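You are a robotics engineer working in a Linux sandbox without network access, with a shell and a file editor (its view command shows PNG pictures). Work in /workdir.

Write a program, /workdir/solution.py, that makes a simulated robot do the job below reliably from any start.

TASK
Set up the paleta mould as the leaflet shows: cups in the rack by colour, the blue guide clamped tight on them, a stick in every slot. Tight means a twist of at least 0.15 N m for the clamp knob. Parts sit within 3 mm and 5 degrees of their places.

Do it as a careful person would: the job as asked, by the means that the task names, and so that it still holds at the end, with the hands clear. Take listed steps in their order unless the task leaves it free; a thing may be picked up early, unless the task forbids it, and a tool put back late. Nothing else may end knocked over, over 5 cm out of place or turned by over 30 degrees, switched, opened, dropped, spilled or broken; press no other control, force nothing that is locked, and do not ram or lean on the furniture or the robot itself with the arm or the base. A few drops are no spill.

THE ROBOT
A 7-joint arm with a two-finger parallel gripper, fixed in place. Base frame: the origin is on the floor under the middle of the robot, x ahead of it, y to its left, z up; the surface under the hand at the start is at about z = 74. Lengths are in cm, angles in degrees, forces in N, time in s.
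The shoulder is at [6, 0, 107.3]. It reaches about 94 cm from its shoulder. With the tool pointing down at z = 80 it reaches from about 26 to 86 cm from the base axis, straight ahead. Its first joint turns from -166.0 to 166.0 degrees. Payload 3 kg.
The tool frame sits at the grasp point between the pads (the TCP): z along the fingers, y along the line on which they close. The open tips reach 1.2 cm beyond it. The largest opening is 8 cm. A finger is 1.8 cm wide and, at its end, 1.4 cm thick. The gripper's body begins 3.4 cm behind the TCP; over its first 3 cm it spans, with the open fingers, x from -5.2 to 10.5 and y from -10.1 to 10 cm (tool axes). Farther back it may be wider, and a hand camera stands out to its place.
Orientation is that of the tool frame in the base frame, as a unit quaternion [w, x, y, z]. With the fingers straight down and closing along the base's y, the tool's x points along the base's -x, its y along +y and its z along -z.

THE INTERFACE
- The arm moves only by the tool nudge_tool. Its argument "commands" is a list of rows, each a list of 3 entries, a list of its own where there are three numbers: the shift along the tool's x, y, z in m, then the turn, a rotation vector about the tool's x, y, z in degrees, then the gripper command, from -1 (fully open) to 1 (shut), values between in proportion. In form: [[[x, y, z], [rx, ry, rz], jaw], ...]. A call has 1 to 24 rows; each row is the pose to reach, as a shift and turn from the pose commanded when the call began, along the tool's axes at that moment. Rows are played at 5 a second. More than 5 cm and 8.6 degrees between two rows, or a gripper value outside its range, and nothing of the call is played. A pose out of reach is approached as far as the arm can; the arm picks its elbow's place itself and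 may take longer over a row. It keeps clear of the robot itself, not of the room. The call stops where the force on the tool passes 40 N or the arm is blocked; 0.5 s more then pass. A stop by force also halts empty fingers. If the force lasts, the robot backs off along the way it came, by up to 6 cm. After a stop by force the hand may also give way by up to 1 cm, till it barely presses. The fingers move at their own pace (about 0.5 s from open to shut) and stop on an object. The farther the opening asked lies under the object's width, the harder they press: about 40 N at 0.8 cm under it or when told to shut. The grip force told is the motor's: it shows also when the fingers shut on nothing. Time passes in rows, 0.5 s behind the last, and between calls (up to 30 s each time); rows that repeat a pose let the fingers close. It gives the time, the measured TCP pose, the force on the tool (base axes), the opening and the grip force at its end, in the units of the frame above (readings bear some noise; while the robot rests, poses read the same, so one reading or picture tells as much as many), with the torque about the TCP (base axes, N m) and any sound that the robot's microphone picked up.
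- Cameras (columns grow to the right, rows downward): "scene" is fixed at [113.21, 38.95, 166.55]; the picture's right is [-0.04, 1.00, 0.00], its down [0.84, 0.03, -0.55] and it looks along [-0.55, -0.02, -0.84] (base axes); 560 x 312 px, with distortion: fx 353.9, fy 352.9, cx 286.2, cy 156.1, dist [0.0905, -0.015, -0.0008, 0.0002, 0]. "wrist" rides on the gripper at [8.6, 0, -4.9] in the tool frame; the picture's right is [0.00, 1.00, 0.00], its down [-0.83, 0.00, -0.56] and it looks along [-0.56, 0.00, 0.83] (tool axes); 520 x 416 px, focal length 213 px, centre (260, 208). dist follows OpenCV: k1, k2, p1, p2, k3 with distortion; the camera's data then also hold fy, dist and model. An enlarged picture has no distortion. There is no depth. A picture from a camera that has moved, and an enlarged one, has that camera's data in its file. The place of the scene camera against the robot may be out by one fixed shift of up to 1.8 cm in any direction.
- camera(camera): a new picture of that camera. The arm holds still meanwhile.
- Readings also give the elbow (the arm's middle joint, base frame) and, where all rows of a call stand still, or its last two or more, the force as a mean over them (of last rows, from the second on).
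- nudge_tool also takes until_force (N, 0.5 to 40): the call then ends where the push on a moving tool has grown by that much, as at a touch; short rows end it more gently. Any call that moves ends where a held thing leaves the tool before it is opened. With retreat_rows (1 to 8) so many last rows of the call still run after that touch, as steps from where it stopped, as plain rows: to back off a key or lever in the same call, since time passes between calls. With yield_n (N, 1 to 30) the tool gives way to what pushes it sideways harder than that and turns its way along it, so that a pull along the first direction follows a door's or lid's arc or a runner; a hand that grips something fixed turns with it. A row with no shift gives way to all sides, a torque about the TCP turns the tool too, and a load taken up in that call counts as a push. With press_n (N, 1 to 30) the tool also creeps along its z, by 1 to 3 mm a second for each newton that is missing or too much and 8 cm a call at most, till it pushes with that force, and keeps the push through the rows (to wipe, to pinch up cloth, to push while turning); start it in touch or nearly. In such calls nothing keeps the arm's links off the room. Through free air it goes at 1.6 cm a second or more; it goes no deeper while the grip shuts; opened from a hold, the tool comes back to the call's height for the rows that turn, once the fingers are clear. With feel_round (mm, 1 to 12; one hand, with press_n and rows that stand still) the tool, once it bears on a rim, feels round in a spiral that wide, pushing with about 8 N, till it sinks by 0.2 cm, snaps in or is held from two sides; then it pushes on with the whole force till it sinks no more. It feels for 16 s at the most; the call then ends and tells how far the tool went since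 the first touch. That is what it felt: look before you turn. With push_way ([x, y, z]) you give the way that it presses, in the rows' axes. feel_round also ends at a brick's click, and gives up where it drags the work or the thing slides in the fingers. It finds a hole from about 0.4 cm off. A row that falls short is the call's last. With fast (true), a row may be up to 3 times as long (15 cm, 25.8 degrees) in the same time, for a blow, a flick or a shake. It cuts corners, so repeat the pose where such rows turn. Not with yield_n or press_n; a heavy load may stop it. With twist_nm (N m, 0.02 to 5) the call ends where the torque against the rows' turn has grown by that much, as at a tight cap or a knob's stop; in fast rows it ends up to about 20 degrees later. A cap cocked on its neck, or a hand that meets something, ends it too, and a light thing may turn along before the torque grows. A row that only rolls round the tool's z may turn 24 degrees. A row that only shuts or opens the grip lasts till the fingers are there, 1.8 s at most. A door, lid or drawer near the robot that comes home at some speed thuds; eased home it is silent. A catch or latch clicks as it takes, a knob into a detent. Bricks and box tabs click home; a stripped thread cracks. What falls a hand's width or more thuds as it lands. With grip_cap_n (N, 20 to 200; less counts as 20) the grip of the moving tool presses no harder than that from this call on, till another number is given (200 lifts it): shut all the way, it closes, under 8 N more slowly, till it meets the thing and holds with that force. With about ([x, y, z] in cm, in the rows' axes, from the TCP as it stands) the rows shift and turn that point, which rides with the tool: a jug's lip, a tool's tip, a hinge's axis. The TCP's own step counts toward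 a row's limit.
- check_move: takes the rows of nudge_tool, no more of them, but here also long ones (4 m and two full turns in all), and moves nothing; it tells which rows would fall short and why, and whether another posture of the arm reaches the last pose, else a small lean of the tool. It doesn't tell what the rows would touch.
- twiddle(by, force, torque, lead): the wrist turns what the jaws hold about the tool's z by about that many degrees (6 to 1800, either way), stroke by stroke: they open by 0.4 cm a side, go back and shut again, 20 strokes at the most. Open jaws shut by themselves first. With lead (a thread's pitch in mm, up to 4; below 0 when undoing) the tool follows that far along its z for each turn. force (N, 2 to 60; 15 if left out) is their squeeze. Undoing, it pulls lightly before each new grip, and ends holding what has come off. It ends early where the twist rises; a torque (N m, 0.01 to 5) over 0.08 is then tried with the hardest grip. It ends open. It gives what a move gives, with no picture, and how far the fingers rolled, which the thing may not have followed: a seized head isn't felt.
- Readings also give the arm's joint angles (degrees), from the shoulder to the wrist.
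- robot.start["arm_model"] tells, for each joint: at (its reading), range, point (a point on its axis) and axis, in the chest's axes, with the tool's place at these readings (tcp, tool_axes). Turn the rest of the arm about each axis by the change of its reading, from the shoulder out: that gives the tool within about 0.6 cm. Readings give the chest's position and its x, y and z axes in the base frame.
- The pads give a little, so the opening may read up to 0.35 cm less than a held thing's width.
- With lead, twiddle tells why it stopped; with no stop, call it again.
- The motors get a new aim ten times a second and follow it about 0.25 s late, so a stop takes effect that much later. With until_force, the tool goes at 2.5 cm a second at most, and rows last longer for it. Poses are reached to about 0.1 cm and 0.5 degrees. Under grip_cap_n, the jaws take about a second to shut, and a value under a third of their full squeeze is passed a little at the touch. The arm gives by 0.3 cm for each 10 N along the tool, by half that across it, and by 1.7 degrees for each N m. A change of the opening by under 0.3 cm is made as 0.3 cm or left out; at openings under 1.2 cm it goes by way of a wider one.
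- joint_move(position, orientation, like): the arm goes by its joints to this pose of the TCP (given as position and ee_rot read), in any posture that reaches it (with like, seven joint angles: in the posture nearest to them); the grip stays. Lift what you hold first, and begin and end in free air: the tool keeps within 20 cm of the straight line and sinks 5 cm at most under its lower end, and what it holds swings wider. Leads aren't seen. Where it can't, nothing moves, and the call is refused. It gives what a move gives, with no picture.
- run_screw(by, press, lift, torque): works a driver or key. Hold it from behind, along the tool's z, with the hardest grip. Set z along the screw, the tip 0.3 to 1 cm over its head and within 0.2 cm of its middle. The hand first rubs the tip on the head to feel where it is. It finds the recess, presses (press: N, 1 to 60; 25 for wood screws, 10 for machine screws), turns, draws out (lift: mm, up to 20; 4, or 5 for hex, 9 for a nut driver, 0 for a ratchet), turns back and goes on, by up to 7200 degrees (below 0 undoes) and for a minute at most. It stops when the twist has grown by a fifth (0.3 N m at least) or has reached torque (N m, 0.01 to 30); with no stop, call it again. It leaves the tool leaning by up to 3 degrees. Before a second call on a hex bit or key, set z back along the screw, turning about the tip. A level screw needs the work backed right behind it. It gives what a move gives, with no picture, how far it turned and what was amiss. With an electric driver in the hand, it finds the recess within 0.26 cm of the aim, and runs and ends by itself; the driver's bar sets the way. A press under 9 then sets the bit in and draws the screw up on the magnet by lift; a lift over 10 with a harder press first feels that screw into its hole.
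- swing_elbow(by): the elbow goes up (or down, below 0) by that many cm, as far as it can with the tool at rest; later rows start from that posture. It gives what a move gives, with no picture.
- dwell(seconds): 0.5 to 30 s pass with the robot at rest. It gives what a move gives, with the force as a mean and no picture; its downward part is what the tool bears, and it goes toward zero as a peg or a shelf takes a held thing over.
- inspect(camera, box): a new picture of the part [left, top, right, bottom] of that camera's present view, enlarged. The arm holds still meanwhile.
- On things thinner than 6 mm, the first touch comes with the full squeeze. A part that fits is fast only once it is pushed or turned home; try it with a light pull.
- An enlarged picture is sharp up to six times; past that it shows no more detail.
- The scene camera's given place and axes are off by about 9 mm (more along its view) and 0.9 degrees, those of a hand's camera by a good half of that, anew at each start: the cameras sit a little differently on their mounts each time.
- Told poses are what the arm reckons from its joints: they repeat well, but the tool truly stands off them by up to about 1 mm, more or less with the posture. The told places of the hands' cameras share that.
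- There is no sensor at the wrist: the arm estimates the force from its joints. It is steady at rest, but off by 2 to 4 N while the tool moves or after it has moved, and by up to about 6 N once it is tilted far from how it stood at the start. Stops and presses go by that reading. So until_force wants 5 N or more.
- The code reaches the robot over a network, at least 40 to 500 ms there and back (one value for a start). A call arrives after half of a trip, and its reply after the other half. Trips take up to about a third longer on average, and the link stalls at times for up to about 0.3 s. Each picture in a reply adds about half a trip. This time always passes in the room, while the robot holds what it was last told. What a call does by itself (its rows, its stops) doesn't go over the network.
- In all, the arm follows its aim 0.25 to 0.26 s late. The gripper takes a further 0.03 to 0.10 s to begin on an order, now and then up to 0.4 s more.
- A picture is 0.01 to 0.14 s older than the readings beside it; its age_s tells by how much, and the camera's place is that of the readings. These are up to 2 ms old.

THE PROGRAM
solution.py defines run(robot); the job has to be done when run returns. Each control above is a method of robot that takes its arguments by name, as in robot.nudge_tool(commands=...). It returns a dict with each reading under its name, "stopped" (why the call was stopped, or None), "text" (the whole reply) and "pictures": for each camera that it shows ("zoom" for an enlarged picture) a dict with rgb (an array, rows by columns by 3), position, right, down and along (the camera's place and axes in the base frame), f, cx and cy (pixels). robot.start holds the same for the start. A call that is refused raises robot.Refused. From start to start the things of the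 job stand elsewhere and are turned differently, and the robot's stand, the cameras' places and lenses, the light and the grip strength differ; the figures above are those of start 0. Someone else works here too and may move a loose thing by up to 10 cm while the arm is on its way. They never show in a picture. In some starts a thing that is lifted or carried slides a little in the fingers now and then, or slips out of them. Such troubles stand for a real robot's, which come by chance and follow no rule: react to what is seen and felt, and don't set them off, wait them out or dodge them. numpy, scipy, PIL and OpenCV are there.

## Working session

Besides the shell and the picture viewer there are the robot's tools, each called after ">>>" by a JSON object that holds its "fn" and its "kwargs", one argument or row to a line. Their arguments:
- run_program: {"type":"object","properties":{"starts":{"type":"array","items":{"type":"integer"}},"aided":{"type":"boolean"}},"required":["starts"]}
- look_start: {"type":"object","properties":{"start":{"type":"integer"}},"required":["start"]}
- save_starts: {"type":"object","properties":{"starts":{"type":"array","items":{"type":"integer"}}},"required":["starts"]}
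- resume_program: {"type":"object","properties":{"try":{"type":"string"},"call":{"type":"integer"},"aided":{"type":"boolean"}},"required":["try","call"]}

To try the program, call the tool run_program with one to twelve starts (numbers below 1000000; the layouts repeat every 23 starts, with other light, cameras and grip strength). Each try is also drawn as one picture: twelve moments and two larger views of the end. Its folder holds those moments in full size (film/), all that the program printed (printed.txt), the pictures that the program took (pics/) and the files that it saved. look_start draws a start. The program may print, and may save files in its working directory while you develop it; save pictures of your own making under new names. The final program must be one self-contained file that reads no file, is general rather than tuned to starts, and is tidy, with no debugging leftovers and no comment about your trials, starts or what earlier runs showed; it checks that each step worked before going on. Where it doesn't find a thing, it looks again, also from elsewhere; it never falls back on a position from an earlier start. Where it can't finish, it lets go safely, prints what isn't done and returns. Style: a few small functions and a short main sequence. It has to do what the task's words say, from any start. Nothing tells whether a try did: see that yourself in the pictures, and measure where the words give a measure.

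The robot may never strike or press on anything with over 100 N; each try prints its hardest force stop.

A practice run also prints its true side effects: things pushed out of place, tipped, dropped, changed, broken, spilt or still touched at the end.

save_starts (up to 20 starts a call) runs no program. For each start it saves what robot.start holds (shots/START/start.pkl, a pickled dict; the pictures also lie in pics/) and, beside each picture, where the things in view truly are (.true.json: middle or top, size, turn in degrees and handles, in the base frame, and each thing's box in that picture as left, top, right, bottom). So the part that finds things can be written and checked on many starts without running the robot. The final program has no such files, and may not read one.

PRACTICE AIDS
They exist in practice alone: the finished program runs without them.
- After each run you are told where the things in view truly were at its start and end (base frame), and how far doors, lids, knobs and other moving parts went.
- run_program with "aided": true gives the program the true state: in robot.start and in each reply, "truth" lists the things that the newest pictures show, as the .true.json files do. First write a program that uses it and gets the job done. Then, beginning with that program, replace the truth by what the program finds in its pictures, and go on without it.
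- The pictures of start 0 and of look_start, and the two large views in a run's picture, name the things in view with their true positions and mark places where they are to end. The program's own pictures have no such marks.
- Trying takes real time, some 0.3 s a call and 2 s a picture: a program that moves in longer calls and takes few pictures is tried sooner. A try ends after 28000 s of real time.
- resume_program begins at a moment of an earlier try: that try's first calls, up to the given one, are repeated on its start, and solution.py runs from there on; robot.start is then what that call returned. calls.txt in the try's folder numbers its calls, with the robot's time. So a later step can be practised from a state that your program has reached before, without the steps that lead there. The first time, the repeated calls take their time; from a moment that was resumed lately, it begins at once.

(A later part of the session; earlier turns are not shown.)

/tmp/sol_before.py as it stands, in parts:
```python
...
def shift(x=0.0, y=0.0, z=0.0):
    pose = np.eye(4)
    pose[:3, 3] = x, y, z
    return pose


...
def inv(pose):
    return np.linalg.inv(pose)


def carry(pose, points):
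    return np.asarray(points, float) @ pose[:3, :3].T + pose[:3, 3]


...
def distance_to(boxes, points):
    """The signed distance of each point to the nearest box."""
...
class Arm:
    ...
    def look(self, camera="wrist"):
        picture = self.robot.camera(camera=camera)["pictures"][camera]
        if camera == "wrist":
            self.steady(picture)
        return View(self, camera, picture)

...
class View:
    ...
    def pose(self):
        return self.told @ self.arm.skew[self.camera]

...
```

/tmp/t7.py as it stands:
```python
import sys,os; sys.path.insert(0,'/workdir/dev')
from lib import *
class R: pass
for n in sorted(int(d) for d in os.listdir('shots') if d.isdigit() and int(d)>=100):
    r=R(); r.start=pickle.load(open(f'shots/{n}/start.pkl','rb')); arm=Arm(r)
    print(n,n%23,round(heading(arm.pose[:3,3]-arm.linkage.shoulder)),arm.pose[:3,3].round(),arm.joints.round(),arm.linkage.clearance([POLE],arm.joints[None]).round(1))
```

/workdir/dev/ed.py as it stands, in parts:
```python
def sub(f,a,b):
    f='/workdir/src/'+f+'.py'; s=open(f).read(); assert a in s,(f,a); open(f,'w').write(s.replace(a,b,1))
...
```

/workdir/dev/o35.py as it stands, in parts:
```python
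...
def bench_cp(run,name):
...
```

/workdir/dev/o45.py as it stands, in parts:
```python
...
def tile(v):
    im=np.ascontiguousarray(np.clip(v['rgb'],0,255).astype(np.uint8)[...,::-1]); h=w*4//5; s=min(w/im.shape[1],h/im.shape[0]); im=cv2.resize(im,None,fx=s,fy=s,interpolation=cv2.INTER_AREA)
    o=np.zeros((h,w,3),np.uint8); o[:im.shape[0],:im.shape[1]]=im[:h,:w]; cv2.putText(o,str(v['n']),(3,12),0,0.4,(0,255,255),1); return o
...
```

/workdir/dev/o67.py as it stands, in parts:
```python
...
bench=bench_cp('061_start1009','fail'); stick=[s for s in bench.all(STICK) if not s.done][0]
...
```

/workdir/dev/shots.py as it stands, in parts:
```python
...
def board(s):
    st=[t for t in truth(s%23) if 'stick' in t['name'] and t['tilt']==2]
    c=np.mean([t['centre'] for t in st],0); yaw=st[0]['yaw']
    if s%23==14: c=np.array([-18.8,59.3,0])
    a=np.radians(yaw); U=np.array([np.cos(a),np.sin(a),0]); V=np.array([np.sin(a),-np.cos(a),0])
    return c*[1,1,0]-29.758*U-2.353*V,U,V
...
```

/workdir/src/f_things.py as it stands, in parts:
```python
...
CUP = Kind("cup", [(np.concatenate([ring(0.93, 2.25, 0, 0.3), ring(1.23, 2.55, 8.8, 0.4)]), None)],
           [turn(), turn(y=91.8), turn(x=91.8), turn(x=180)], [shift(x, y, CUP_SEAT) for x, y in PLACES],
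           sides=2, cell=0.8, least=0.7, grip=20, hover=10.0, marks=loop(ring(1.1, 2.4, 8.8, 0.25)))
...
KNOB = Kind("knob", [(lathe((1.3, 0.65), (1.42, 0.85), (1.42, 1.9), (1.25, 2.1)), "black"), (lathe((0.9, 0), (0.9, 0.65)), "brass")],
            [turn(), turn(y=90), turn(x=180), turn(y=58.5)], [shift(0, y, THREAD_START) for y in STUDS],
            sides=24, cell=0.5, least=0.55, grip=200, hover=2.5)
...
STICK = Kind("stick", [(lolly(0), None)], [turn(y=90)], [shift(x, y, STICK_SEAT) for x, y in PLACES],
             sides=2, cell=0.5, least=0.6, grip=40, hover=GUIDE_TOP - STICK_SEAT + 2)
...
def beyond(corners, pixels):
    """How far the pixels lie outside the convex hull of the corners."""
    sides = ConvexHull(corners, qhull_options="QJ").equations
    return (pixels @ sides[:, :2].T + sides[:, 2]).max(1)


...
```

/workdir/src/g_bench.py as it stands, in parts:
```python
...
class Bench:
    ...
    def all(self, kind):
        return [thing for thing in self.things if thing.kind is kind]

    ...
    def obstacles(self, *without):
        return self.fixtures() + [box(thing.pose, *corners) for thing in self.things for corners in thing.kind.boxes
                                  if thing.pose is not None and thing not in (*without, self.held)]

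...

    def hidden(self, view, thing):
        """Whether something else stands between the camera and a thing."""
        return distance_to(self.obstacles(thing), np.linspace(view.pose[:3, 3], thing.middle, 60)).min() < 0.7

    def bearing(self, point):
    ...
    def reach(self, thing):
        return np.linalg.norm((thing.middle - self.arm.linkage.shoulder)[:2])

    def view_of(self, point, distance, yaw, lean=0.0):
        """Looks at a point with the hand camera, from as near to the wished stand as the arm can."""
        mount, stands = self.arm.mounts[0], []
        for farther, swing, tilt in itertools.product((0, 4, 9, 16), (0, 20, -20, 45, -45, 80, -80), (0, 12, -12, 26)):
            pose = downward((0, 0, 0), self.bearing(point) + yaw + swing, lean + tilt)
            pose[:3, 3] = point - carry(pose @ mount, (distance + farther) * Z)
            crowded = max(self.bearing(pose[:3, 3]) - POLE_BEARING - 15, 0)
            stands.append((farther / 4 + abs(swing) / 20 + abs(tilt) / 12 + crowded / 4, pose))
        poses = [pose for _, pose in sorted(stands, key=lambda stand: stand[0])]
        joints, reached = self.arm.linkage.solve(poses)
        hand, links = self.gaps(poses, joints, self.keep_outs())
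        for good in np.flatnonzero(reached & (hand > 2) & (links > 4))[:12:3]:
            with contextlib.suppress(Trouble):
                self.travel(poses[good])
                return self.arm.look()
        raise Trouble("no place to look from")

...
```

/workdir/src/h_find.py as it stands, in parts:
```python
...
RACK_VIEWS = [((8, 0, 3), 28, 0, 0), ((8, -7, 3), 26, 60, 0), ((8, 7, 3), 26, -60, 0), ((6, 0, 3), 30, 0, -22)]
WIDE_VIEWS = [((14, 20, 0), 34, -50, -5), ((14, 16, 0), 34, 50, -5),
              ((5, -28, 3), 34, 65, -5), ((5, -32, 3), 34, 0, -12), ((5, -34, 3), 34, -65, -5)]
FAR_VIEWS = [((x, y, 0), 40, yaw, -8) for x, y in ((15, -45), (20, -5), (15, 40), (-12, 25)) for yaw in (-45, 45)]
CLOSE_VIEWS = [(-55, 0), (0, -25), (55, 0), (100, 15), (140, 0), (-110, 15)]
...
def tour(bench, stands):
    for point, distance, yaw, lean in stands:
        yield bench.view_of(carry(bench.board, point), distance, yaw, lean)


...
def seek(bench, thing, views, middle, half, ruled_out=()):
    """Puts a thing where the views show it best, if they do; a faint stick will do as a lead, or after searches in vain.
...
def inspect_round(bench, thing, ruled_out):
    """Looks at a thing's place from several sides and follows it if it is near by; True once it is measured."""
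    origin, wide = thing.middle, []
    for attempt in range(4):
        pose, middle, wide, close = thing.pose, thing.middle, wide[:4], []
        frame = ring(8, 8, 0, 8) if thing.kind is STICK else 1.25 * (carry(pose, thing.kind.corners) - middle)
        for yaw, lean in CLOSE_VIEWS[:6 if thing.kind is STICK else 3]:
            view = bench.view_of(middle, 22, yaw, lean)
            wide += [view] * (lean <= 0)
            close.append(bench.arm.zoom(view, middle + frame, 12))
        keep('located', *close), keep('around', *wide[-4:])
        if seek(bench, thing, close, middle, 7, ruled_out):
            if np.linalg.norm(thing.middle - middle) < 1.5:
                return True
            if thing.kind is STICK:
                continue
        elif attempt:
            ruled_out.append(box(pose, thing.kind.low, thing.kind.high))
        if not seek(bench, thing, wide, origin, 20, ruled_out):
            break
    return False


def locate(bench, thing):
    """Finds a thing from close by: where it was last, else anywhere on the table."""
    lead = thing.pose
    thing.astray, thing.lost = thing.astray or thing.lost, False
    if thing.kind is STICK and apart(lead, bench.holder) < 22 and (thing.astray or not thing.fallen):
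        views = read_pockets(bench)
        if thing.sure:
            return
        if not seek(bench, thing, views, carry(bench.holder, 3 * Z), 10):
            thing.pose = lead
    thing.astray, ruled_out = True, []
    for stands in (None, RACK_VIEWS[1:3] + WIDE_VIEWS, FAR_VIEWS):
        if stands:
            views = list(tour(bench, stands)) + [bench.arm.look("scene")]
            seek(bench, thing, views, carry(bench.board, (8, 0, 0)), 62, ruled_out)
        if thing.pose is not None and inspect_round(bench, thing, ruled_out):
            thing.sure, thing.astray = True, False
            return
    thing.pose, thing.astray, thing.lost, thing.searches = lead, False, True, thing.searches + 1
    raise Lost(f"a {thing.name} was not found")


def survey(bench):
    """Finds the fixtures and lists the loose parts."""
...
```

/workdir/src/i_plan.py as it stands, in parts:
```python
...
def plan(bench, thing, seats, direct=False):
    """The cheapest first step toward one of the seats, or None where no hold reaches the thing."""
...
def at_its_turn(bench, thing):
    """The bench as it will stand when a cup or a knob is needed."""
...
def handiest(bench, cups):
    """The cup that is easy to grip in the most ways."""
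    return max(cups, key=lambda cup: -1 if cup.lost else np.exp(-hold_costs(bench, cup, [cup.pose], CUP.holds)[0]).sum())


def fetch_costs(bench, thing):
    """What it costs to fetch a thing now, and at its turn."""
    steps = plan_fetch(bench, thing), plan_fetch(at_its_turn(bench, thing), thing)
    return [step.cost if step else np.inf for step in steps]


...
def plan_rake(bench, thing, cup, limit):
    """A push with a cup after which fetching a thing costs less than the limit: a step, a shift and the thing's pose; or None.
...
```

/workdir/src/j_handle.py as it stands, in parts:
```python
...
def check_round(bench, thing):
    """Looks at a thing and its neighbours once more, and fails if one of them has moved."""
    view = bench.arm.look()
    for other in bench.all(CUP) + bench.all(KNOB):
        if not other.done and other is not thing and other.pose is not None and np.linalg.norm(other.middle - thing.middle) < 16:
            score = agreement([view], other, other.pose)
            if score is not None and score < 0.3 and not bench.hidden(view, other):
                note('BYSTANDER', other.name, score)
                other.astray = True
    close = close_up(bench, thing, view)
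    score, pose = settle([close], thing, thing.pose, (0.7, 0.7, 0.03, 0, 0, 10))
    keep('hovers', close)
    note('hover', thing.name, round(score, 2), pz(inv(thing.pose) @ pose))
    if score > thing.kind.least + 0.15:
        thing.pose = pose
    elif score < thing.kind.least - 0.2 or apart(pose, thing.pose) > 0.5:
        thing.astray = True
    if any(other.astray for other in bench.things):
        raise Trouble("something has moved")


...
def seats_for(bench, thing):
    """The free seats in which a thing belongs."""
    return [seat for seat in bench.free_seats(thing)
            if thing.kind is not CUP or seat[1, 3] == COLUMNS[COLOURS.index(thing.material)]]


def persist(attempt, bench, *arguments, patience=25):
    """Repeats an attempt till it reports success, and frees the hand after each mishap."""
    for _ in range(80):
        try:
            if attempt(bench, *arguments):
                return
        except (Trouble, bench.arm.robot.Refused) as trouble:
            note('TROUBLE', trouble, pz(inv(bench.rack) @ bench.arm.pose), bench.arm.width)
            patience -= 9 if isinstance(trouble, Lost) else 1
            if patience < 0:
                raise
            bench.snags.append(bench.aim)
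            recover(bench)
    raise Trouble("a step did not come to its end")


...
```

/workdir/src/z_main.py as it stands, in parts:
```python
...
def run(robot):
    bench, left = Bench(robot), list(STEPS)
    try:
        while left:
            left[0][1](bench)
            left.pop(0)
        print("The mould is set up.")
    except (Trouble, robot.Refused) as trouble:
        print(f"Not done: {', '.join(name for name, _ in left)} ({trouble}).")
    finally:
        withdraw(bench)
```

```bash
cd /workdir && cat dev/o35.py dev/lib.py dev/dbg.py dev/t7.py dev/ed.py; cat src/b_parts.py; sed -n 1,60p dev/o70.py
```

```text
import sys,re; sys.path.insert(0,'/workdir/dev')
from lib import *
import lib
K={k.name:k for k in (CUP,KNOB,GUIDE,STICK)}
def bench_cp(run,name):
    D=pickle.load(open(f'runs/{run}/{name}.cp','rb'))
    arm=Arm.__new__(Arm); arm.__dict__.update(D['arm']); arm.linkage=Linkage(D['start'])
    b=Bench.__new__(Bench); b.aim,b.snags=arm.pose,[]; b.__dict__.update(D['bench']); b.arm,b.held,b.hold,b.things=arm,None,None,[]
    b.board=D['bench'].get('board',b.rack)
    for d in D['things']:
        t=Thing(K[d['kind']],d['material']); old=d.pop('done',None); t.__dict__.update(d,kind=K[d['kind']]); b.things.append(t)
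        if old: t.seat=min(t.kind.seats,key=lambda s:apart(b.rack@s,t.pose))
    return b
if __name__=='__main__':
  lib.note=lambda *a:print('   ',*[round(x,2) if isinstance(x,float) else x for x in a])
  for run in sys.argv[1:]:
    b=bench_cp(run,'survey'); L=load(f'runs/{run}/log.pkl'); print(run)
    knobs=b.all(KNOB)
    for k in knobs: k.pose=None
    for k in knobs+[Thing(KNOB,'knob')]: seek(b,k,L['wide'][-9:-3],carry(b.board,(15,18,0)),32)
import glob, pickle, json, sys, numpy as np, cv2
np.set_printoptions(suppress=True,linewidth=170,precision=2)
for f in sorted(glob.glob('/workdir/src/[a-y]_*.py')): exec(compile(open(f).read(),f,'exec'))
sys.path.insert(0,'/workdir/dev')
import shots
class Still:
    def __init__(s,n): s.start=shots.start(n)
def true_rack(n):
    o,U,V=shots.board(n); return level(o+[0,0,75.2],heading(V))
def draw(im,view,pose,edges,c=(255,0,255),k=1):
    for e in (view.project(carry(pose,edges))+.5)*k-.5:
        if np.abs(e).max()<5000: cv2.line(im,tuple((e[0]*16).astype(int)),tuple((e[1]*16).astype(int)),c,1,cv2.LINE_AA,4)
def big(view,k=1): return cv2.resize(view.rgb,None,fx=k,fy=k,interpolation=cv2.INTER_CUBIC if k>=1 else cv2.INTER_AREA)
def save(ims,cols,name='a'):
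    h=max(i.shape[0] for i in ims); w=max(i.shape[1] for i in ims)
    ims=[np.pad(i,((0,h-i.shape[0]),(0,w-i.shape[1]),(0,0))) for i in ims]
    while len(ims)%cols: ims.append(np.zeros_like(ims[0]))
    cv2.imwrite(f'/workdir/v/{name}.png',np.vstack([np.hstack(ims[i:i+cols]) for i in range(0,len(ims),cols)])[...,::-1])
def pz(P): return np.r_[P[:3,3],rotvec(P)].round(2)
def note(*a): print(*a)
def load(path):
    L=pickle.load(open(path,'rb'))
    class A: pass
    arm=A(); arm.skew=L['skew']; arm.gain=L['gain']; arm.mounts=L['mounts']
    def mk(d):
        v=View.__new__(View); v.__dict__.update(d); v.arm=arm; v.tints={}; return v
    for k,x in list(L.items()):
        if isinstance(x,list) and x and isinstance(x[0],dict) and 'rgb' in x[0]: L[k]=[mk(d) for d in x]
    L['arm']=arm
    return L
def pics(run,arm,pat='*_wrist'):
    """Views from a try's pics folder (tool pose from the mount)."""
    out=[]
    mount=np.mean(arm.mounts,0); mount[:3,:3]=Rotation.from_matrix(mount[:3,:3]).as_matrix()
    for f in sorted(glob.glob(f'/workdir/runs/{run}/pics/{pat}.json')):
        p=json.load(open(f)); p=p.get('camera',p) if isinstance(p.get('camera'),dict) else p
        p['rgb']=cv2.imread(f[:-4]+'png')[...,::-1].copy()
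        arm.pose=camera_pose(p)@inv(mount); arm.width=getattr(arm,'width',2.5)
        v=View(arm,'scene' if 'scene' in f else 'wrist',p); v.name=f.split('/')[-1][:-5]; out.append(v)
    return out
def keep(*a): pass


def pz(P): return np.r_[P[:3,3],rotvec(P)].round(2)
OUT, START, LOG, BLOB = [], [], {}, None
def note(*a):
    if OUT:
        print('[%d]' % OUT[1].n, *[round(float(x), 2) if isinstance(x, (float, np.floating)) else x for x in a], file=OUT[0], flush=True)
def keep(name, *views):
    LOG.setdefault(name, []).extend(dict({k: x for k, x in v.__dict__.items() if k not in ('arm', 'tints')}, n=OUT[1].n, held=(B[0].held.kind.name, B[0].held.material, B[0].held.in_hand) if B[0].held else None) for v in views)

ROUTINE = ('stopped', 't', 'position', 'force', 'mean force', 'wrist_torque', 'width', 'grip_force', 'fingers rolled', 'strokes', 'pictures', 'text', 'truth', 'chest', 'elbow', 'joint', 'ee_rot', 'taken', 'stops so far', 'hardest press')
class Counted:
    def __init__(self, robot): self.r, self.n, self.truth, self.truths, self.joints = robot, 0, None, [(0, robot.start.get('truth') or [])], []
    def __getattr__(self, k):
        f = getattr(self.r, k)
        if not callable(f) or k == 'Refused': return f
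        def g(**kw):
            self.n += 1
            r = f(**kw)
            if r.get('truth') and k in ('inspect', 'camera'): self.truth = r['truth']; self.truths.append((self.n, r['truth']))
            if 'joint angles' in r: self.joints.append((self.n, k, r['t'], r['position'], r['joint angles'], r['elbow'], r['width']))
            extra = {x: r[x] for x in r if not x.startswith(ROUTINE) and 'times; it has' not in x and not (k == 'swing_elbow' and 'out of reach' in x)}
            stop = r.get('stopped')
            if extra or (stop and 'as was asked' not in stop and 'twist at' not in stop): note('  !', k, 't=%.1f' % r.get('t', 0), stop and stop[:90], str(extra)[:200], r.get('position'), r.get('joint angles'), r.get('width'))
            return r
        return g

def dump(bench):
    import pickle
    arm = bench.arm
    pickle.dump(dict(LOG, truths=OUT[1].truths, joints=OUT[1].joints, skew=arm.skew, gain=arm.gain, mounts=arm.mounts, rack=bench.rack, board=getattr(bench, 'board', None), leaflet=bench.leaflet, holder=bench.holder,
                     things=[(t.kind.name, t.material, t.pose, t.done) for t in bench.things]), open('log.pkl', 'wb'))

B = []
def debug_run(robot, job):
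    import traceback, time, resource
    np.set_printoptions(suppress=True, linewidth=200, precision=2)
    robot = Counted(robot)
    OUT[:] = [open('out.txt', 'w'), robot]
    START[:] = [robot.start]
    LOG.clear()
    bench = restore(robot, BLOB) if BLOB and robot.start.get('t', 1) > 0 else Bench(robot)
    B[:] = [bench]
    try:
        job(bench)
        note('END cpu', time.process_time(), 'MB', resource.getrusage(resource.RUSAGE_SELF).ru_maxrss // 1024)
    except Exception as e:
        note(traceback.format_exc()[-900:]); checkpoint(bench, 'fail')
        print('EXC', repr(e)[:150])
    finally:
        dump(bench)

def checkpoint(bench, name):
    import pickle
    arm = bench.arm
    pickle.dump(dict(n=OUT[1].n, held=bench.things.index(bench.held) if bench.held else None, start={k: v for k, v in START[0].items() if k != 'pictures'},
                     arm={k: v for k, v in arm.__dict__.items() if k not in ('robot', 'linkage')},
                     bench={k: v for k, v in bench.__dict__.items() if k not in ('arm', 'things', 'views', 'log', 'held', 'hold')},
                     things=[dict(t.__dict__, kind=t.kind.name) for t in bench.things]), open(name + '.cp', 'wb'))
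    note('CHECKPOINT', name)

def restore(robot, blob):
    import pickle, base64
    D = pickle.loads(base64.b64decode(blob))
    START[:] = [D['start']]
    kinds = {k.name: k for k in (CUP, KNOB, GUIDE, STICK)}
    arm = Arm.__new__(Arm); arm.__dict__.update(D['arm']); arm.robot = robot; arm.linkage = Linkage(D['start'])
    bench = Bench.__new__(Bench); bench.aim, bench.snags = arm.pose, []; bench.board = D['bench']['rack']; bench.__dict__.update(D['bench']); bench.arm, bench.held, bench.hold, bench.views = arm, None, None, []
    bench.things = []
    for d in D['things']:
        t = Thing(kinds[d['kind']], d['material']); old = d.pop('done', None); t.__dict__.update(d, kind=kinds[d['kind']]); bench.things.append(t)
        if t.kind is STICK: t.material = 'stick'
        if old: t.seat = min(t.kind.seats, key=lambda s: apart(bench.rack @ s, t.pose))
    robot.n = D['n']
    return bench

def job(bench):
    if not bench.things:
        find_parts(bench)
    if not any(t.done for t in bench.things): gather(bench)
    fill_rack(bench)
    if not bench.things[0].done: fit_guide(bench)
    if not all(t.done for t in bench.all(KNOB)): clamp_guide(bench)
    set_sticks(bench)
    withdraw(bench)

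def run(robot):
    debug_run(robot, job)
def sub(f,a,b):
    f='/workdir/src/'+f+'.py'; s=open(f).read(); assert a in s,(f,a); open(f,'w').write(s.replace(a,b,1))
def between(f,a,z,b):
    f='/workdir/src/'+f+'.py'; s=open(f).read(); i=s.index(a); j=s.index(z,i+1) if z else len(s); open(f,'w').write(s[:i]+b+s[j:])


# ---------------------------------------------------------------- what the things look like
# The rack's frame lies on the board, under the rack's middle: x toward its label, y along it.
# The board's frame is that of a rack in its usual place.

BOARD_HEIGHT = 75.2
TABLE_DROP = 1.2
TABLE = (-32.0, -60.0, -6.0), (48.0, 60.0, -TABLE_DROP)
BOARD = (-11.0, -39.9, -TABLE_DROP), (21.8, 39.9, 0.0)
RACK_BOXES = [((-6.0, -15.4, 0), (6.0, 15.4, 0.3)), ((-5.2, -13.2, 0), (5.2, 13.2, 6.2)),
              ((-5.2, 13.1, 0), (5.2, 15.3, 9.3)), ((-5.2, -15.3, 0), (5.2, -13.1, 9.3)),
              ((-0.3, 13.9, 9), (0.3, 14.5, 11.5)), ((-0.3, -14.5, 9), (0.3, -13.9, 11.5))]
SUPPORTS = [((10.0, y - 0.6, 0), (18.0, y + 0.6, 1.2)) for y in (-9.5, 9.5)]
COLUMNS = (-9.3, -3.1, 3.1, 9.3)
PLACES = [(x, y) for y in COLUMNS for x in (-2.6, 2.6)]
STUDS = (-14.2, 14.2)
WINDOW_TOP, BLOCK_TOP, STUD_TOP = 6.15, 9.3, 11.5
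GUIDE_THICK = 0.8
GUIDE_TOP, THREAD_START = BLOCK_TOP + GUIDE_THICK, STUD_TOP - 0.75
DOTS = np.array([(x, y + side, 0) for x in (-2.4, 2.4) for y in COLUMNS for side in (-1.55, 1.55)])
HOLDER = (-4.8, -8.4, 0.0), (4.8, 8.4, 3.0)
HOLDER_PLACE, GUIDE_PLACE = (2.5, 29.8, 0.0), (14.0, 0.0, 2.0)
POCKETS = [(x, y) for y in (-6.3, -2.1, 2.1, 6.3) for x in (-3.0, 3.0)]
LEAFLET_WIDTH, LEAFLET_HEIGHT, LEAFLET_LEAN = 42.0, 29.9, 30.0
PADS = np.array([(0.9, -4.9, 1.04), (0.9, 4.9, 1.04)])
FINGERTIP = np.array([-0.9, 0.0, 1.1])
WOOD = np.array([190.0, 157.0, 112.0])
MARGIN = 0.65
CELL = 0.5
CUP_SEAT, STICK_SEAT, STICK_LENGTH = 0.5, 0.9, 11.4
KNOB_TWIST = 0.3
COLOURS = ("red", "yellow", "green", "purple")


def outline(half_x, half_y, z=0.0, x=0.0, y=0.0):
    """The four edges of a level rectangle, each as its two ends, counter-clockwise."""
    return loop(np.array([(x + a * half_x, y + b * half_y, z) for a, b in ((1, 1), (-1, 1), (-1, -1), (1, -1))]))


def ring(half_x, half_y, z, radius, count=16):
    """Points round a level rectangle with rounded corners."""
    a = (np.arange(count) + 0.5) * 2 * np.pi / count
    return np.stack([np.sign(np.cos(a)) * (half_x - radius) + radius * np.cos(a),
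                     np.sign(np.sin(a)) * (half_y - radius) + radius * np.sin(a), np.full(count, z)], 1)


def loop(points):
    return np.stack([points, np.roll(points, -1, 0)], 1)


def lathe(*profile):
    return np.concatenate([ring(radius, radius, z, radius, 24) for radius, z in profile])


def prism(half_x, half_y, radius, *heights):
    return np.concatenate([ring(half_x, half_y, z, radius) for z in heights])


def box(pose, low, high):
    """An obstacle: the pose of its middle and its half sizes."""
    low, high = np.array(low, float), np.array(high, float)
    return pose @ shift(*(low + high) / 2), (high - low) / 2


POLE, POLE_BEARING = box(level((-15.5, 16.5, 0), 25), (-2, -2, 70), (2, 2, 170)), 108.0
RACK_EDGES = np.concatenate([outline(1.25, 2.54, WINDOW_TOP, x, y) for x, y in PLACES]
                            + [outline(5.0, 1.08, BLOCK_TOP, 0, y) for y in STUDS])
BOARD_EDGES = outline(16.4, 39.9, 0, 5.4)
STUD = lathe((0.3, BLOCK_TOP), (0.3, STUD_TOP - 0.1), (0.2, STUD_TOP))
HOLDER_EDGES = outline(4.8, 8.4, 3.0)
LEAFLET_FACE = shift(z=0.6) @ turn(y=-LEAFLET_LEAN) @ shift(z=LEAFLET_HEIGHT / 2) @ turn(y=90)
LEAFLET_EDGES = carry(LEAFLET_FACE, outline(LEAFLET_HEIGHT / 2, LEAFLET_WIDTH / 2))
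from o69 import *
b,t=seated_bench(); cup=handiest(b,[c for c in b.all(CUP) if c is not t])
def case(x,y,yaw,rest=1):
    t.pose=b.board@level((x,y,-1.2),yaw)@CUP.rests[rest]; s=f'{x} {y} {yaw} r={b.reach(t):.1f}'
    for k in range(3):
        t0=time.time(); f=min(fetch_costs(b,t)); s+=f' | fetch {f:.1f}'
        q=f>3.3 and plan_rake(b,t,cup,f-0.6)
        if not q: break
        t.pose=q[2]; s+=f' push {q[0].cost:.1f} {q[1]@b.board[:3,:3]} z{(q[0].stop[2,3]-74):.1f} -> {carry(inv(b.board),t.middle)[:2]} {heading((inv(b.board)@t.pose)[:3,2]):.0f} ({time.time()-t0:.0f}s)'
    print(s,flush=True)
C=[(24.4,2,90),(31,0,90),(24.4,-8,-90),(24.4,12,90)]
for c in C: case(*c)
```

```bash
cd /workdir && for f in runs/*/survey.cp; do n=$(echo $f | sed 's/.*start\([0-9]*\).*/\1/'); echo -n "$(dirname $f | xargs basename):$((n%23)) "; done; echo; cat dev/o69.py | head -30; sed -n '/^class Trouble/,/^class Arm/p' src/c_arm.py | head -30; head -30 src/a_geom.py; sed -n '/^def distance_to/,/^def [a-z]*_[a-z]*(/p' src/a_geom.py src/b_parts.py src/c_arm.py | head -40
```

```text
028_start12:12 028_start14:14 028_start20:20 029_start0:0 029_start13:13 029_start18:18 029_start21:21 029_start8:8 029_start9:9 032_start2:2 032_start21:21 032_start8:8 033_start2:2 033_start21:21 033_start8:8 034_start0:0 034_start21:21 034_start8:8 040_start1:1 040_start12:12 040_start13:13 040_start2:2 040_start20:20 040_start8:8 041_start1:1 041_start20:20 041_start3:3 041_start4:4 041_start5:5 041_start7:7 042_start52:6 042_start56:10 042_start57:11 042_start62:16 042_start63:17 042_start65:19 042_start68:22 043_start56:10 043_start61:15 043_start63:17 044_start56:10 044_start79:10 044_start86:17 045_start14:14 045_start29:6 052_start106:14 052_start15:15 052_start176:15 052_start268:15 052_start313:14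 056_start14:14 056_start29:6 060_start1006:17 060_start1009:20 060_start1010:21 060_start56:10 065_start1:1 065_start3:3 
import sys,time; sys.path.insert(0,'dev')
from o35 import *
np.set_printoptions(suppress=True,precision=1)
def seated_bench(run='040_start2'):
    b=bench_cp(run,'gather'); cups=b.all(CUP); t=cups[4]
    for c in cups:
        if c is not t:
            c.pose=shift(z=500)
    t.pose=shift(z=300)
    for c in cups:
        if c is not t:
            c.seat=seats_for(b,c)[0]; c.pose=b.rack@c.seat
    return b,t
if __name__=='__main__':
  b,t=seated_bench(); t.pose=level((89.4,27.1,75.2),106)
  print('free',free_spot(b,t),b.bearing(free_spot(b,t)))
  cup=handiest(b,[c for c in b.all(CUP) if c is not t]); print(cup.name,cup.seat[:2,3])
  for r in (86,89,91,93):
    for yaw in (0,45,90,135):
        p=b.arm.linkage.shoulder*(1,1,0)+carry(turn(z=32),r*X)+74*Z
        t.pose=level(p,32+yaw)@CUP.rests[1]; t0=time.time(); f=min(fetch_costs(b,t))
        q=f>3.3 and plan_rake(b,t,cup,f-0.6)
        print(r,yaw,round(f,1),q and (round(q[0].cost,1),pz(inv(b.board)@q[0].stop),q[1]@b.board[:3,:3]),round(time.time()-t0),flush=True)
"""Sets up the paleta mould: cups by colour, guide, two clamp knobs, eight sticks.

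Lengths are in cm and angles in degrees; poses are 4x4 matrices in the base frame.
"""
import contextlib
import copy
import itertools
from collections import namedtuple

import cv2
import numpy as np
from scipy.ndimage import binary_fill_holes
from scipy.optimize import least_squares
from scipy.spatial import ConvexHull
from scipy.spatial.transform import Rotation

X, Y, Z = np.eye(3)


class Trouble(Exception):
    """A step could not be done."""


class Lost(Trouble):
    """A thing was not found."""


# ---------------------------------------------------------------- poses

def shift(x=0.0, y=0.0, z=0.0):
def distance_to(boxes, points):
    """The signed distance of each point to the nearest box."""
    nearest = np.full(points.shape[:-1], 99.0)
    for pose, half in boxes:
        out = np.abs((points - pose[:3, 3]) @ pose[:3, :3]) - half
        nearest = np.minimum(nearest, np.linalg.norm(np.maximum(out, 0), axis=-1) + np.minimum(out.max(-1), 0))
    return nearest


def clearance(boxes, poses, balls):
    """For each pose, the least gap between the balls that ride on it and the boxes."""
    poses = np.asarray(poses)
    points = balls[:, :3] @ poses[:, :3, :3].transpose(0, 2, 1) + poses[:, None, :3, 3]
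    return (distance_to(boxes, points) - balls[:, 3]).min(1)


class Linkage:
    """Forward and inverse kinematics for many postures at once."""

    def __init__(self, start):
        model = start["arm_model"]
        chest = shift(*start["chest position"])
        chest[:3, :3] = np.transpose(start["chest axes"])
        self.points = carry(chest, model["point"])
        self.axes = unit(np.array(model["axis"]) @ chest[:3, :3].T)
        self.at, self.range = np.array(model["at"]), np.array(model["range"])
        self.tool = shift(*carry(chest, model["tcp"]))
        self.tool[:3, :3] = Rotation.from_matrix(chest[:3, :3] @ np.transpose(model["tool_axes"])).as_matrix()
        self.shoulder = self.points[1]
        p, a = self.points, self.axes
        forearm = [(22, 0, 5.8), (18, 4.5, 4.8), (13, 7.5, 3.4), (8, 8.5, 3.4), (12, 3, 4.0), (0, 7.5, 5.0), (0, 4, 5.2)]
        elbow = np.array([p[3] + side * a[3] for side in (-5.6, 0, 5.6)])
        rims = [p[3] + side * a[3] + x * a[2] + y * np.cross(a[2], a[3]) for side in (-8.5, 8.5) for x, y, _ in ring(3.3, 3.3, 0, 3.3, 10)]
        self.balls = {
            2: [(*p[2] - d * a[2], 5.8) for d in (1, 7, 13, 19)] + [(*rim, 2.3) for rim in rims]
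            + [(*ball + share * (p[2] - 13 * a[2] - ball), 5.5) for ball in elbow for share in (0, 0.25, 0.5)],
            3: [(*ball + share * (p[4] - 26 * a[4] - ball), 5.5) for ball in elbow for share in (0.25, 0.5, 1)],
            4: [(*p[4] - d * a[4] + side * a[5], radius) for d, side, radius in forearm],
            5: [(*p[4], 4.9), (*(p[4] + p[6] - 10.7 * a[6]) / 2, 4.9)] + [(*p[6] - d * a[6], 4.6) for d in (7, 11, 15)]}
```

```bash
cd /workdir && cat > dev/o73.py <<'E'
import sys,time; sys.path.insert(0,'dev')
from o35 import *
from multiprocessing import Pool
np.set_printoptions(suppress=True,precision=1)
def case(a):
    run,x,y=a
    b=bench_cp(run,'survey'); k=min(b.all(KNOB),key=lambda k:-carry(inv(b.board),k.middle)[1]); 
    for o in b.all(KNOB):
        if o is not k: o.pose=b.board@shift(19,22)
    k.pose=b.board@shift(x,y); k.sure=True
    s=f'{run} {x} {y} r={b.reach(k):.1f}'
    p=plan(at_its_turn(b,k),k,seats_for(b,k)); s+=f' proper {p and round(p.cost,1)}'
    f=fetch_costs(b,k); s+=f' fetch {np.array(f)}'
    if not p:
        cup=handiest(b,b.all(CUP)); t0=time.time(); q=plan_rake(b,k,cup,min(f)-0.6)
        s+=f' rake {q and (round(q[0].cost,1),q[1]@b.board[:3,:3])} ({time.time()-t0:.0f}s)'
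    return s
if __name__=='__main__':
    C=[(r,x,y) for r in ('029_start9','029_start0','040_start2') for x,y in ((9.1,35.5),(9.1,30),(9.1,24),(10.5,35.5),(10.5,30),(12,32),(14,32))]
    with Pool(4) as P:
        for s in P.imap(case,C): print(s,flush=True)
E
nproc; OMP_NUM_THREADS=1 timeout 550 python3 dev/o73.py
```

```text
2
029_start9 9.1 35.5 r=79.8 proper None fetch [inf inf] rake (np.float64(2.9), array([  1.9, -18.4,   0. ])) (340s)
029_start9 9.1 30 r=77.0 proper None fetch [inf inf] rake (np.float64(2.2), array([  1.4, -13.4,   0. ])) (377s)
029_start9 9.1 24 r=74.2 proper 2.2 fetch [inf inf]
```

```bash
cd /workdir && pkill -f o73.py; cat > /tmp/e.py <<'E'
import sys; sys.path.insert(0,'/workdir/dev')
from ed import *
sub('f_things','''    sides = ConvexHull(corners, qhull_options="QJ").equations
''','''    sides = ConvexHull(np.concatenate([corners, corners[0] + 0.01 * np.eye(2)]), qhull_options="QJ").equations
''')
sub('f_things','"""How far the pixels lie outside the convex hull of the corners."""','"""How far the pixels lie outside the convex hull of the corners, which may all be one point."""')
sub('g_bench','''    def hidden(self, view, thing):
        """Whether something else stands between the camera and a thing."""
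        return distance_to(self.obstacles(thing), np.linspace(view.pose[:3, 3], thing.middle, 60)).min() < 0.7
''','''    def hidden(self, eyes, thing):
        """For each place of the camera, whether something else stands between it and a thing."""
        return distance_to(self.obstacles(thing), np.linspace(eyes, thing.middle, 60)).min(0) < 0.7
''')
sub('j_handle','bench.hidden(view, other)','bench.hidden(view.pose[:3, 3], other)')
sub('g_bench','''    def view_of(self, point, distance, yaw, lean=0.0):
        """Looks at a point with the hand camera, from as near to the wished stand as the arm can."""
        mount, stands = self.arm.mounts[0], []
''','''    def view_of(self, point, distance, yaw, lean=0.0, thing=None):
        """Looks at a point with the hand camera, from as near to the wished stand as the arm can and as the thing there shows."""
        mount, costs, poses = self.arm.mounts[0], [], []
''')
sub('g_bench','''            stands.append((farther / 4 + abs(swing) / 20 + abs(tilt) / 12 + crowded / 4, pose))
        poses = [pose for _, pose in sorted(stands, key=lambda stand: stand[0])]
''','''            costs.append(farther / 4 + abs(swing) / 20 + abs(tilt) / 12 + crowded / 4)
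            poses.append(pose)
        blocked = thing is not None and self.hidden((poses @ mount)[:, :3, 3], thing)
        poses = np.array(poses)[np.argsort(np.array(costs) + 6 * blocked, kind="stable")]
''')
sub('h_find','view = bench.view_of(middle, 22, yaw, lean)','view = bench.view_of(middle, 22, yaw, lean, None if thing.kind is STICK else thing)')
E
python3 /tmp/e.py; grep -n "hidden(" src/*.py; cat > dev/o74.py <<'E'
import sys,time; sys.path.insert(0,'dev')
from o35 import *
np.set_printoptions(suppress=True,precision=1)
print(beyond(np.array([[2177.,2125.]]),np.array([[0,0.],[2177,2125]])), beyond(np.tile([[2177.,2125.]],(96,1)),np.array([[0,0.],[2177,2125]])), beyond(np.array([[0,0.],[5,0]]),np.zeros((0,2))))
b=bench_cp('029_start9','survey'); k=b.all(KNOB)[0]
b.travel=lambda pose,swing=0: setattr(b,'last',pose); b.arm.look=lambda: None
def show(k):
    for th in (None,k):
        s=''
        for yaw,lean in CLOSE_VIEWS[:3]:
            b.view_of(k.middle,22,yaw,lean,th); e=(b.last@b.arm.mounts[0])[:3,3]
            s+=f' {(e-k.middle)@b.board[:3,:3]}{"H" if b.hidden(e,k) else " "}'
        print(k.name,carry(inv(b.board),k.middle)[:2],'new' if th else 'old',s)
for xy in ((9.1,35.5),(9.1,30),(9.1,24),(14,32),(8,12),(8,0),(-8,0),(2,18)):
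    k.pose=b.board@shift(*xy); show(k)
for c in b.all(CUP): show(c)
E
timeout 500 python3 dev/o74.py
```

```text
src/g_bench.py:128:    def hidden(self, eyes, thing):
src/g_bench.py:147:        blocked = thing is not None and self.hidden((poses @ mount)[:, :3, 3], thing)
src/j_handle.py:18:            if score is not None and score < 0.3 and not bench.hidden(view.pose[:3, 3], other):
[2177.    0.] [2796.2   -0. ] []
knob [ 9.1 35.5] old  [-13.6   5.5  21.5]H [-12.6  -8.2  21.2]H [ -0.5 -14.6  21.5] 
knob [ 9.1 35.5] new  [-10.9   9.8  21.5]  [ -3.1 -14.7  21.2]  [ -0.5 -14.6  21.5] 
knob [ 9.1 30. ] old  [-7.5  3.6 20.4]H [-8.2 -4.7 24.2]H [-0.8 -8.3 20.4] 
knob [ 9.1 30. ] new  [-8.3  0.8 20.4]  [-6.1 -7.2 24.2]  [-0.8 -8.3 20.4] 
knob [ 9.1 24. ] old  [-7.3  4.1 20.4]  [-7.2 -3.5 20.5]  [-1.4 -8.2 20.4] 
knob [ 9.1 24. ] new  [-7.3  4.1 20.4]  [-7.2 -3.5 20.5]  [-1.4 -8.2 20.4] 
knob [14. 32.] old  [-13.2   6.4  21.5]  [-13.1  -7.3  21.2]  [ -1.5 -14.6  21.5] 
knob [14. 32.] new  [-13.2   6.4  21.5]  [-13.1  -7.3  21.2]  [ -1.5 -14.6  21.5] 
knob [ 8. 12.] old  [-6.6  5.1 20.4]H [-7.6 -2.3 20.5]  [-2.6 -7.9 20.4] 
knob [ 8. 12.] new  [-4.4  7.1 20.4]  [-7.6 -2.3 20.5]  [-2.6 -7.9 20.4] 
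knob [8. 0.] old  [-5.6  6.2 20.4]  [-7.9 -1.  20.5]  [-3.9 -7.4 20.4] 
knob [8. 0.] new  [-5.6  6.2 20.4]  [-7.9 -1.  20.5]  [-3.9 -7.4 20.4] 
knob [-8.  0.] old  [-5.8  6.  20.4]  [-7.9 -1.3 20.5]  [-3.6 -7.5 20.4] 
knob [-8.  0.] new  [-5.8  6.  20.4]  [-7.9 -1.3 20.5]  [-3.6 -7.5 20.4] 
knob [ 2. 18.] old  [-7.1  4.4 20.4]  [-7.3 -3.2 20.5]  [-1.7 -8.2 20.4]H
knob [ 2. 18.] new  [-7.1  4.4 20.4]  [-7.3 -3.2 20.5]  [ 7.8 -3.  20.4] 
red cup [ 19.  -35.6] old  [-3.3 12.  18.2]  [-12.    4.3  18. ]  [-10.1  -7.2  18.2] 
red cup [ 19.  -35.6] new  [-3.3 12.  18.2]  [-12.    4.3  18. ]  [-10.1  -7.2  18.2] 
yellow cup [-10. -18.] old  [-4.9 11.4 18.2]  [-3.5  0.7 21.7]  [-9.  -8.5 18.2] 
yellow cup [-10. -18.] new  [-4.9 11.4 18.2]  [-3.5  0.7 21.7]  [-9.  -8.5 18.2] 
green cup [ -7.7 -38.3] old  [-0.9 12.4 18.2]  [-3.   1.8 21.7]  [-11.3  -5.   18.2] 
green cup [ -7.7 -38.3] new  [-0.9 12.4 18.2]  [-3.   1.8 21.7]  [-11.3  -5.   18.2] 
purple cup [  3.4 -19.2] old  [-5.2 11.3 18.2]  [-3.5  0.6 21.7]  [-8.8 -8.7 18.2] 
purple cup [  3.4 -19.2] new  [-5.2 11.3 18.2]  [-3.5  0.6 21.7]  [-8.8 -8.7 18.2] 
red cup [  7.9 -28.6] old  [-3.8 11.8 18.2]  [-7.6  2.4 20.5]  [-9.8 -7.6 18.2] 
red cup [  7.9 -28.6] new  [-3.8 11.8 18.2]  [-7.6  2.4 20.5]  [-9.8 -7.6 18.2] 
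yellow cup [ 10.9 -19.2] old  [-5.4 11.2 18.2]  [-7.9  1.3 20.5]  [-8.6 -8.9 18.2] 
yellow cup [ 10.9 -19.2] new  [-5.4 11.2 18.2]  [-7.9  1.3 20.5]  [-8.6 -8.9 18.2] 
green cup [ 17.2 -23.8] old  [-4.9 11.4 18.2]  [-12.4   2.6  18. ]  [-9.  -8.5 18.2] 
green cup [ 17.2 -23.8] new  [-4.9 11.4 18.2]  [-12.4   2.6  18. ]  [-9.  -8.5 18.2] 
purple cup [  0.1 -35.5] old  [-2.1 12.2 18.2]  [-3.2  1.5 21.7]  [-10.8  -6.1  18.2] 
purple cup [  0.1 -35.5] new  [-2.1 12.2 18.2]  [-3.2  1.5 21.7]  [-10.8  -6.1  18.2] 
```

```bash
cd /workdir && cat > /tmp/e.py <<'E'
import sys; sys.path.insert(0,'/workdir/dev')
from ed import *
sub('j_handle','''    """Repeats an attempt till it reports success, and frees the hand after each mishap."""''','''    """Repeats an attempt till it reports success, and frees the hand after each mishap; a fit that breaks down counts as one."""''')
sub('j_handle','except (Trouble, bench.arm.robot.Refused) as trouble:','except (Trouble, bench.arm.robot.Refused, ValueError, RuntimeError, cv2.error) as trouble:')
sub('z_main','except (Trouble, robot.Refused) as trouble:','except Exception as trouble:')
sub('h_find','''    for stands in (None, RACK_VIEWS[1:3] + WIDE_VIEWS, FAR_VIEWS):
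        if stands:
            views = list(tour(bench, stands)) + [bench.arm.look("scene")]
            seek(bench, thing, views, carry(bench.board, (8, 0, 0)), 62, ruled_out)
        if thing.pose is not None and inspect_round(bench, thing, ruled_out):
            thing.sure, thing.astray = True, False
            return
''','''    try:
        for stands in (None, RACK_VIEWS[1:3] + WIDE_VIEWS, FAR_VIEWS):
            if stands:
                views = list(tour(bench, stands)) + [bench.arm.look("scene")]
                seek(bench, thing, views, carry(bench.board, (8, 0, 0)), 62, ruled_out)
            if thing.pose is not None and inspect_round(bench, thing, ruled_out):
                thing.sure, thing.astray = True, False
                return
    finally:
        if thing.pose is None:
            thing.pose = lead
''')
E
python3 /tmp/e.py && dev/mk t7
```

```text
(no output)
```

>>> {"fn": "run_program", "kwargs": {
  "starts": [1021]
}}

```text
start 1021: the program ran to its end; ended at 1333 s after 697 calls; force stops 0; side effects: none; picture: runs/067_start1021/film.png
truly, at the start (base frame, cm): red paleta cup middle [66.9, 31.8, 79.6], turned -8.0 degrees; paleta stick middle [28.2, 67.1, 80.9], turned 135.0 degrees; red paleta cup middle [79.8, 34.6, 79.6], turned 73.0 degrees; paleta stick middle [23.9, 62.8, 80.9], turned 135.0 degrees; yellow paleta cup middle [46.8, 26.7, 79.6], turned 169.0 degrees; paleta stick middle [25.2, 70.0, 80.9], turned 135.0 degrees; yellow paleta cup middle [62.6, 40.7, 79.6], turned 135.0 degrees; paleta stick middle [21.0, 65.8, 80.9], turned 135.0 degrees; green paleta cup middle [70.1, 41.8, 79.6], turned 154.0 degrees; paleta stick middle [22.2, 73.0, 80.9], turned 135.0 degrees; green paleta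 cup middle [62.7, 14.1, 79.6], turned 27.0 degrees; paleta stick middle [18.0, 68.8, 80.9], turned 135.0 degrees; purple paleta cup middle [57.3, 35.4, 79.6], turned 135.0 degrees; paleta stick middle [19.3, 76.0, 80.9], turned 135.0 degrees; purple paleta cup middle [66.3, 21.5, 79.6], turned -67.0 degrees; paleta stick middle [15.0, 71.7, 80.9], turned 135.0 degrees
truly, at the end (base frame, cm): red paleta cup middle [49.5, 41.9, 80.1], turned -45.0 degrees; paleta stick middle [40.6, 50.7, 81.8], turned 135.0 degrees; red paleta cup middle [45.8, 38.2, 80.1], turned 135.0 degrees; paleta stick middle [45.7, 38.3, 81.8], turned 135.0 degrees; yellow paleta cup middle [45.1, 46.4, 80.1], turned 135.0 degrees; paleta stick middle [41.4, 42.6, 81.8], turned 135.0 degrees; yellow paleta cup middle [41.4, 42.7, 80.1], turned 135.0 degrees; paleta stick middle [49.4, 42.0, 81.8], turned 135.0 degrees; green paleta cup middle [40.7, 50.8, 80.1], turned 135.0 degrees; paleta stick middle [45.0, 46.3, 81.8], turned 135.0 degrees; green paleta cup middle [37.0, 47.1, 80.1], turned 135.0 degrees; paleta stick middle [32.5, 51.4, 81.8], turned 135.0 degrees; purple paleta cup middle [32.6, 51.5, 80.1], turned 135.0 degrees; paleta stick middle [37.0, 47.0, 81.8], turned 135.0 degrees; purple paleta cup middle [36.3, 55.1, 80.1], turned -45.0 degrees; paleta stick middle [36.3, 55.1, 81.8], turned 135.0 degrees
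```

```bash
cd /workdir && dev/final && r=$(ls -d runs/*start1021 | tail -1) && echo $r && grep -E "TROUBLE|RAKE|FAR|FETCH|seek knob|CHECKPOINT|END|!|knob height|twiddle|Error" $r/out.txt | cut -c1-170 | head -70
```

```text
  2334  15310 118746 solution.py
runs/067_start1021
[36] seek knob 32 0.75 [ 19.91  31.04  -0.08   0.     0.   -39.21]
[36] seek knob 32 0.73 [ 12.05  38.83  -0.09   0.     0.   -49.29]
[36] CHECKPOINT survey
[49] seek knob 7 0.83 [ 12.09  38.91  -0.09   0.     0.   -45.81]
[49] FAR knob [ 12.03  39.09  -0.09   0.     0.   -45.74] 3.25
[62] seek knob 7 0.82 [ 20.03  31.12  -0.12   0.     0.   -50.58]
[62] FAR knob [ 19.97  31.3   -0.12   0.     0.   -50.51] None
[62] RAKE knob 3.88 green cup False 1.72 [ 19.97  31.3   -0.12   0.     0.   -50.51] [ 20.07  34.11   0.83  11.62 -12.04 -91.42] [ -0.47 -13.49   0.  ]
[87] RAKED [ 19.51  18.31  -0.12   0.     0.   -50.51] [-0.3 -0.7 -1. ]
[118] seek knob 7 0.85 [ 19.89  18.15  -0.09   0.     0.   -44.5 ]
[118] CHECKPOINT gather
[340] CHECKPOINT cups
[364] CHECKPOINT guide
[398] twiddle None 540.0 636.8 [51.01 36.59 87.34] [ 39.   21.7   0.2 121.1  -0.7  37.1   1.1]
[401] twiddle None 540.0 678.9 [51.01 36.57 87.2 ] [ 49.7  22.2 -10.6 121.2   5.9  36.7  -3.9]
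[404] twiddle None 540.0 720.8 [51.   36.56 87.04] [ 50.8  22.3 -11.6 121.6   6.1  35.9  -3.4]
[407] twiddle None 540.0 761.4 [50.98 36.56 86.88] [ 38.6  22.1   0.6 121.3  -1.6  36.2   1.8]
[410] twiddle the twist at the wrist rose to the torque asked for 1.0 775.3 [51.   36.57 86.88] [ 39.8  22.1  -0.7 121.5   0.1  35.7  11.3]
[414] knob height -0.08 0.43
[442]   ! nudge_tool t=819.1 stopped in row 3: it sank and bears again, or is held from two sides; the commanded pose i {} [30.91, 56.68, 87.79] [68.4, 26.6, 0.9, 112.5, 
[454] twiddle None 540.0 871.5 [30.96 56.69 87.44] [ 62.1  27.3   4.3 111.4  -3.2  42.    2.5]
[457] twiddle None 540.0 912.4 [30.95 56.66 87.29] [ 62.1  27.3   4.4 111.9  -3.7  41.1   2.9]
[460] twiddle None 540.0 954.0 [30.94 56.66 87.15] [ 63.3  27.4   3.1 111.7  -3.   41.2   3.3]
[463] twiddle None 540.0 995.1 [30.93 56.65 87.  ] [ 62.9  27.7   3.7 111.5  -4.5  41.5   4. ]
[466] twiddle the twist at the wrist rose to the torque asked for 1.0 1009.4 [30.92 56.64 87.  ] [ 64.5  27.4   1.9 112.3  -2.2  40.   17.2]
[470] knob height -0.1 0.43
[471] CHECKPOINT knobs
[687] CHECKPOINT sticks
[697] END cpu 380.54 MB 436
```

```bash
cd /workdir && sed -n '/^class Arm/,$p' src/c_arm.py | head -90
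```

```text
class Arm:
    """The robot, in absolute poses, with its corrected cameras."""

    def __init__(self, robot):
        self.robot = robot
        self.linkage = Linkage(robot.start)
        self.opening = 8.0
        self.mounts = []
        self.skew = {"wrist": np.eye(4), "scene": np.eye(4)}
        self.gain = {"wrist": np.ones(3), "scene": np.ones(3)}
        self.note(robot.start)
        self.steady(robot.start["pictures"]["wrist"])

    def note(self, reply):
        w, x, y, z = reply["ee_rot"]
        self.pose = shift(*reply["position"])
        self.pose[:3, :3] = Rotation.from_quat([x, y, z, w]).as_matrix()
        self.joints, self.width = np.array(reply["joint angles"]), reply["width"]
        self.force, self.steadied = np.array(reply["force"]), False
        return reply

    def steady(self, picture):
        """Takes the tool's pose from the hand camera's place, which is told with less noise."""
        camera = camera_pose(picture)
        if not self.steadied:
            self.mounts.append(inv(self.pose) @ camera)
        mount = np.mean(self.mounts, 0)
        mount[:3, :3] = Rotation.from_matrix(mount[:3, :3]).as_matrix()
        self.pose, self.steadied = camera @ inv(mount), True

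    def follow(self, poses, **options):
        """Moves through the poses; gives the reason for a stop, or None."""
        for first in range(0, len(poses), 24):
            steps = [inv(self.pose) @ pose for pose in poses[first:first + 24]]
            rows = [[(step[:3, 3] / 100).tolist(), rotvec(step).tolist(), 1 - self.opening / 4] for step in steps]
            reply = self.note(self.robot.nudge_tool(commands=rows, **options))
            if reply["stopped"] or any(key.startswith(OUT_OF_REACH) for key in reply):
                return reply["stopped"] or OUT_OF_REACH
        return None

    def line(self, pose, step=3.0, **options):
        return self.follow(between(self.pose, pose, step) + [pose], **options)

    def rise(self, height, step=3.0):
        return self.line(shift(z=height) @ self.pose, step)

    def jaws(self, opening, **options):
        self.opening = float(np.clip(opening, 0, 8))
        self.follow([self.pose] * 3, **options)

    def joint_move(self, pose, like):
        """Goes to a pose in the posture nearest to those joint angles; False where the robot refuses."""
        x, y, z, w = Rotation.from_matrix(pose[:3, :3]).as_quat()
        try:
            self.note(self.robot.joint_move(position=pose[:3, 3].tolist(), orientation=[w, x, y, z], like=like.tolist()))
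        except self.robot.Refused:
            note('ELBOW refused', self.joints)
            return False
        return True

    def pose_elbow(self, swing, slack=5):
        """Brings the elbow toward that swing in small steps, as far as the robot lets it, with the tool at rest in free air."""
        pose = self.pose
        for _ in range(7):
            change = swing - self.joints[2]
            (like,), (reached,) = self.linkage.solve([pose], self.joints[2] + np.clip(1.1 * change, -22, 22), 0.3)
            if abs(change) < slack or not reached or not self.joint_move(pose, like):
                return

    def take_posture(self, joints, moves=1):
        postures = np.linspace(self.joints, joints, moves + 1)[1:]
        return all(self.joint_move(pose, like) for pose, like in zip(self.linkage.poses(postures), postures))

    def leave_pole(self):
        """Frees an arm that stands close to the robot's pole: forward if it can, else behind the pole and over its top."""
        ahead = (25 * self.pose[0, :3] / 100).tolist()
        if self.pose[0, 3] > 10 or "fall short" not in self.robot.check_move(commands=[[ahead, [0, 0, 0], -1]])["text"]:
            self.line(shift(x=25) @ self.pose)
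            return
        self.line(shift(*BEHIND_POLE - self.pose[:3, 3]) @ self.pose)
        raised = self.joints.copy()
        raised[[1, 3, 5]] = -45, 45, 40
        if not all(self.take_posture(joints, 3) for joints in (raised, (45, -45, 0, 45, 0, 40, 0), (45, *PLAIN))):
            raise Trouble("the arm is caught at its pole")

    def straighten(self):
        """Lifts the hand high over everything, and takes the arm out of a twisted posture."""
        self.rise(max(HIGH - self.pose[2, 3], 1))
        bearing = heading(self.pose[:3, 3] - self.linkage.shoulder)
        plain = (min(bearing, 75), *PLAIN)
```

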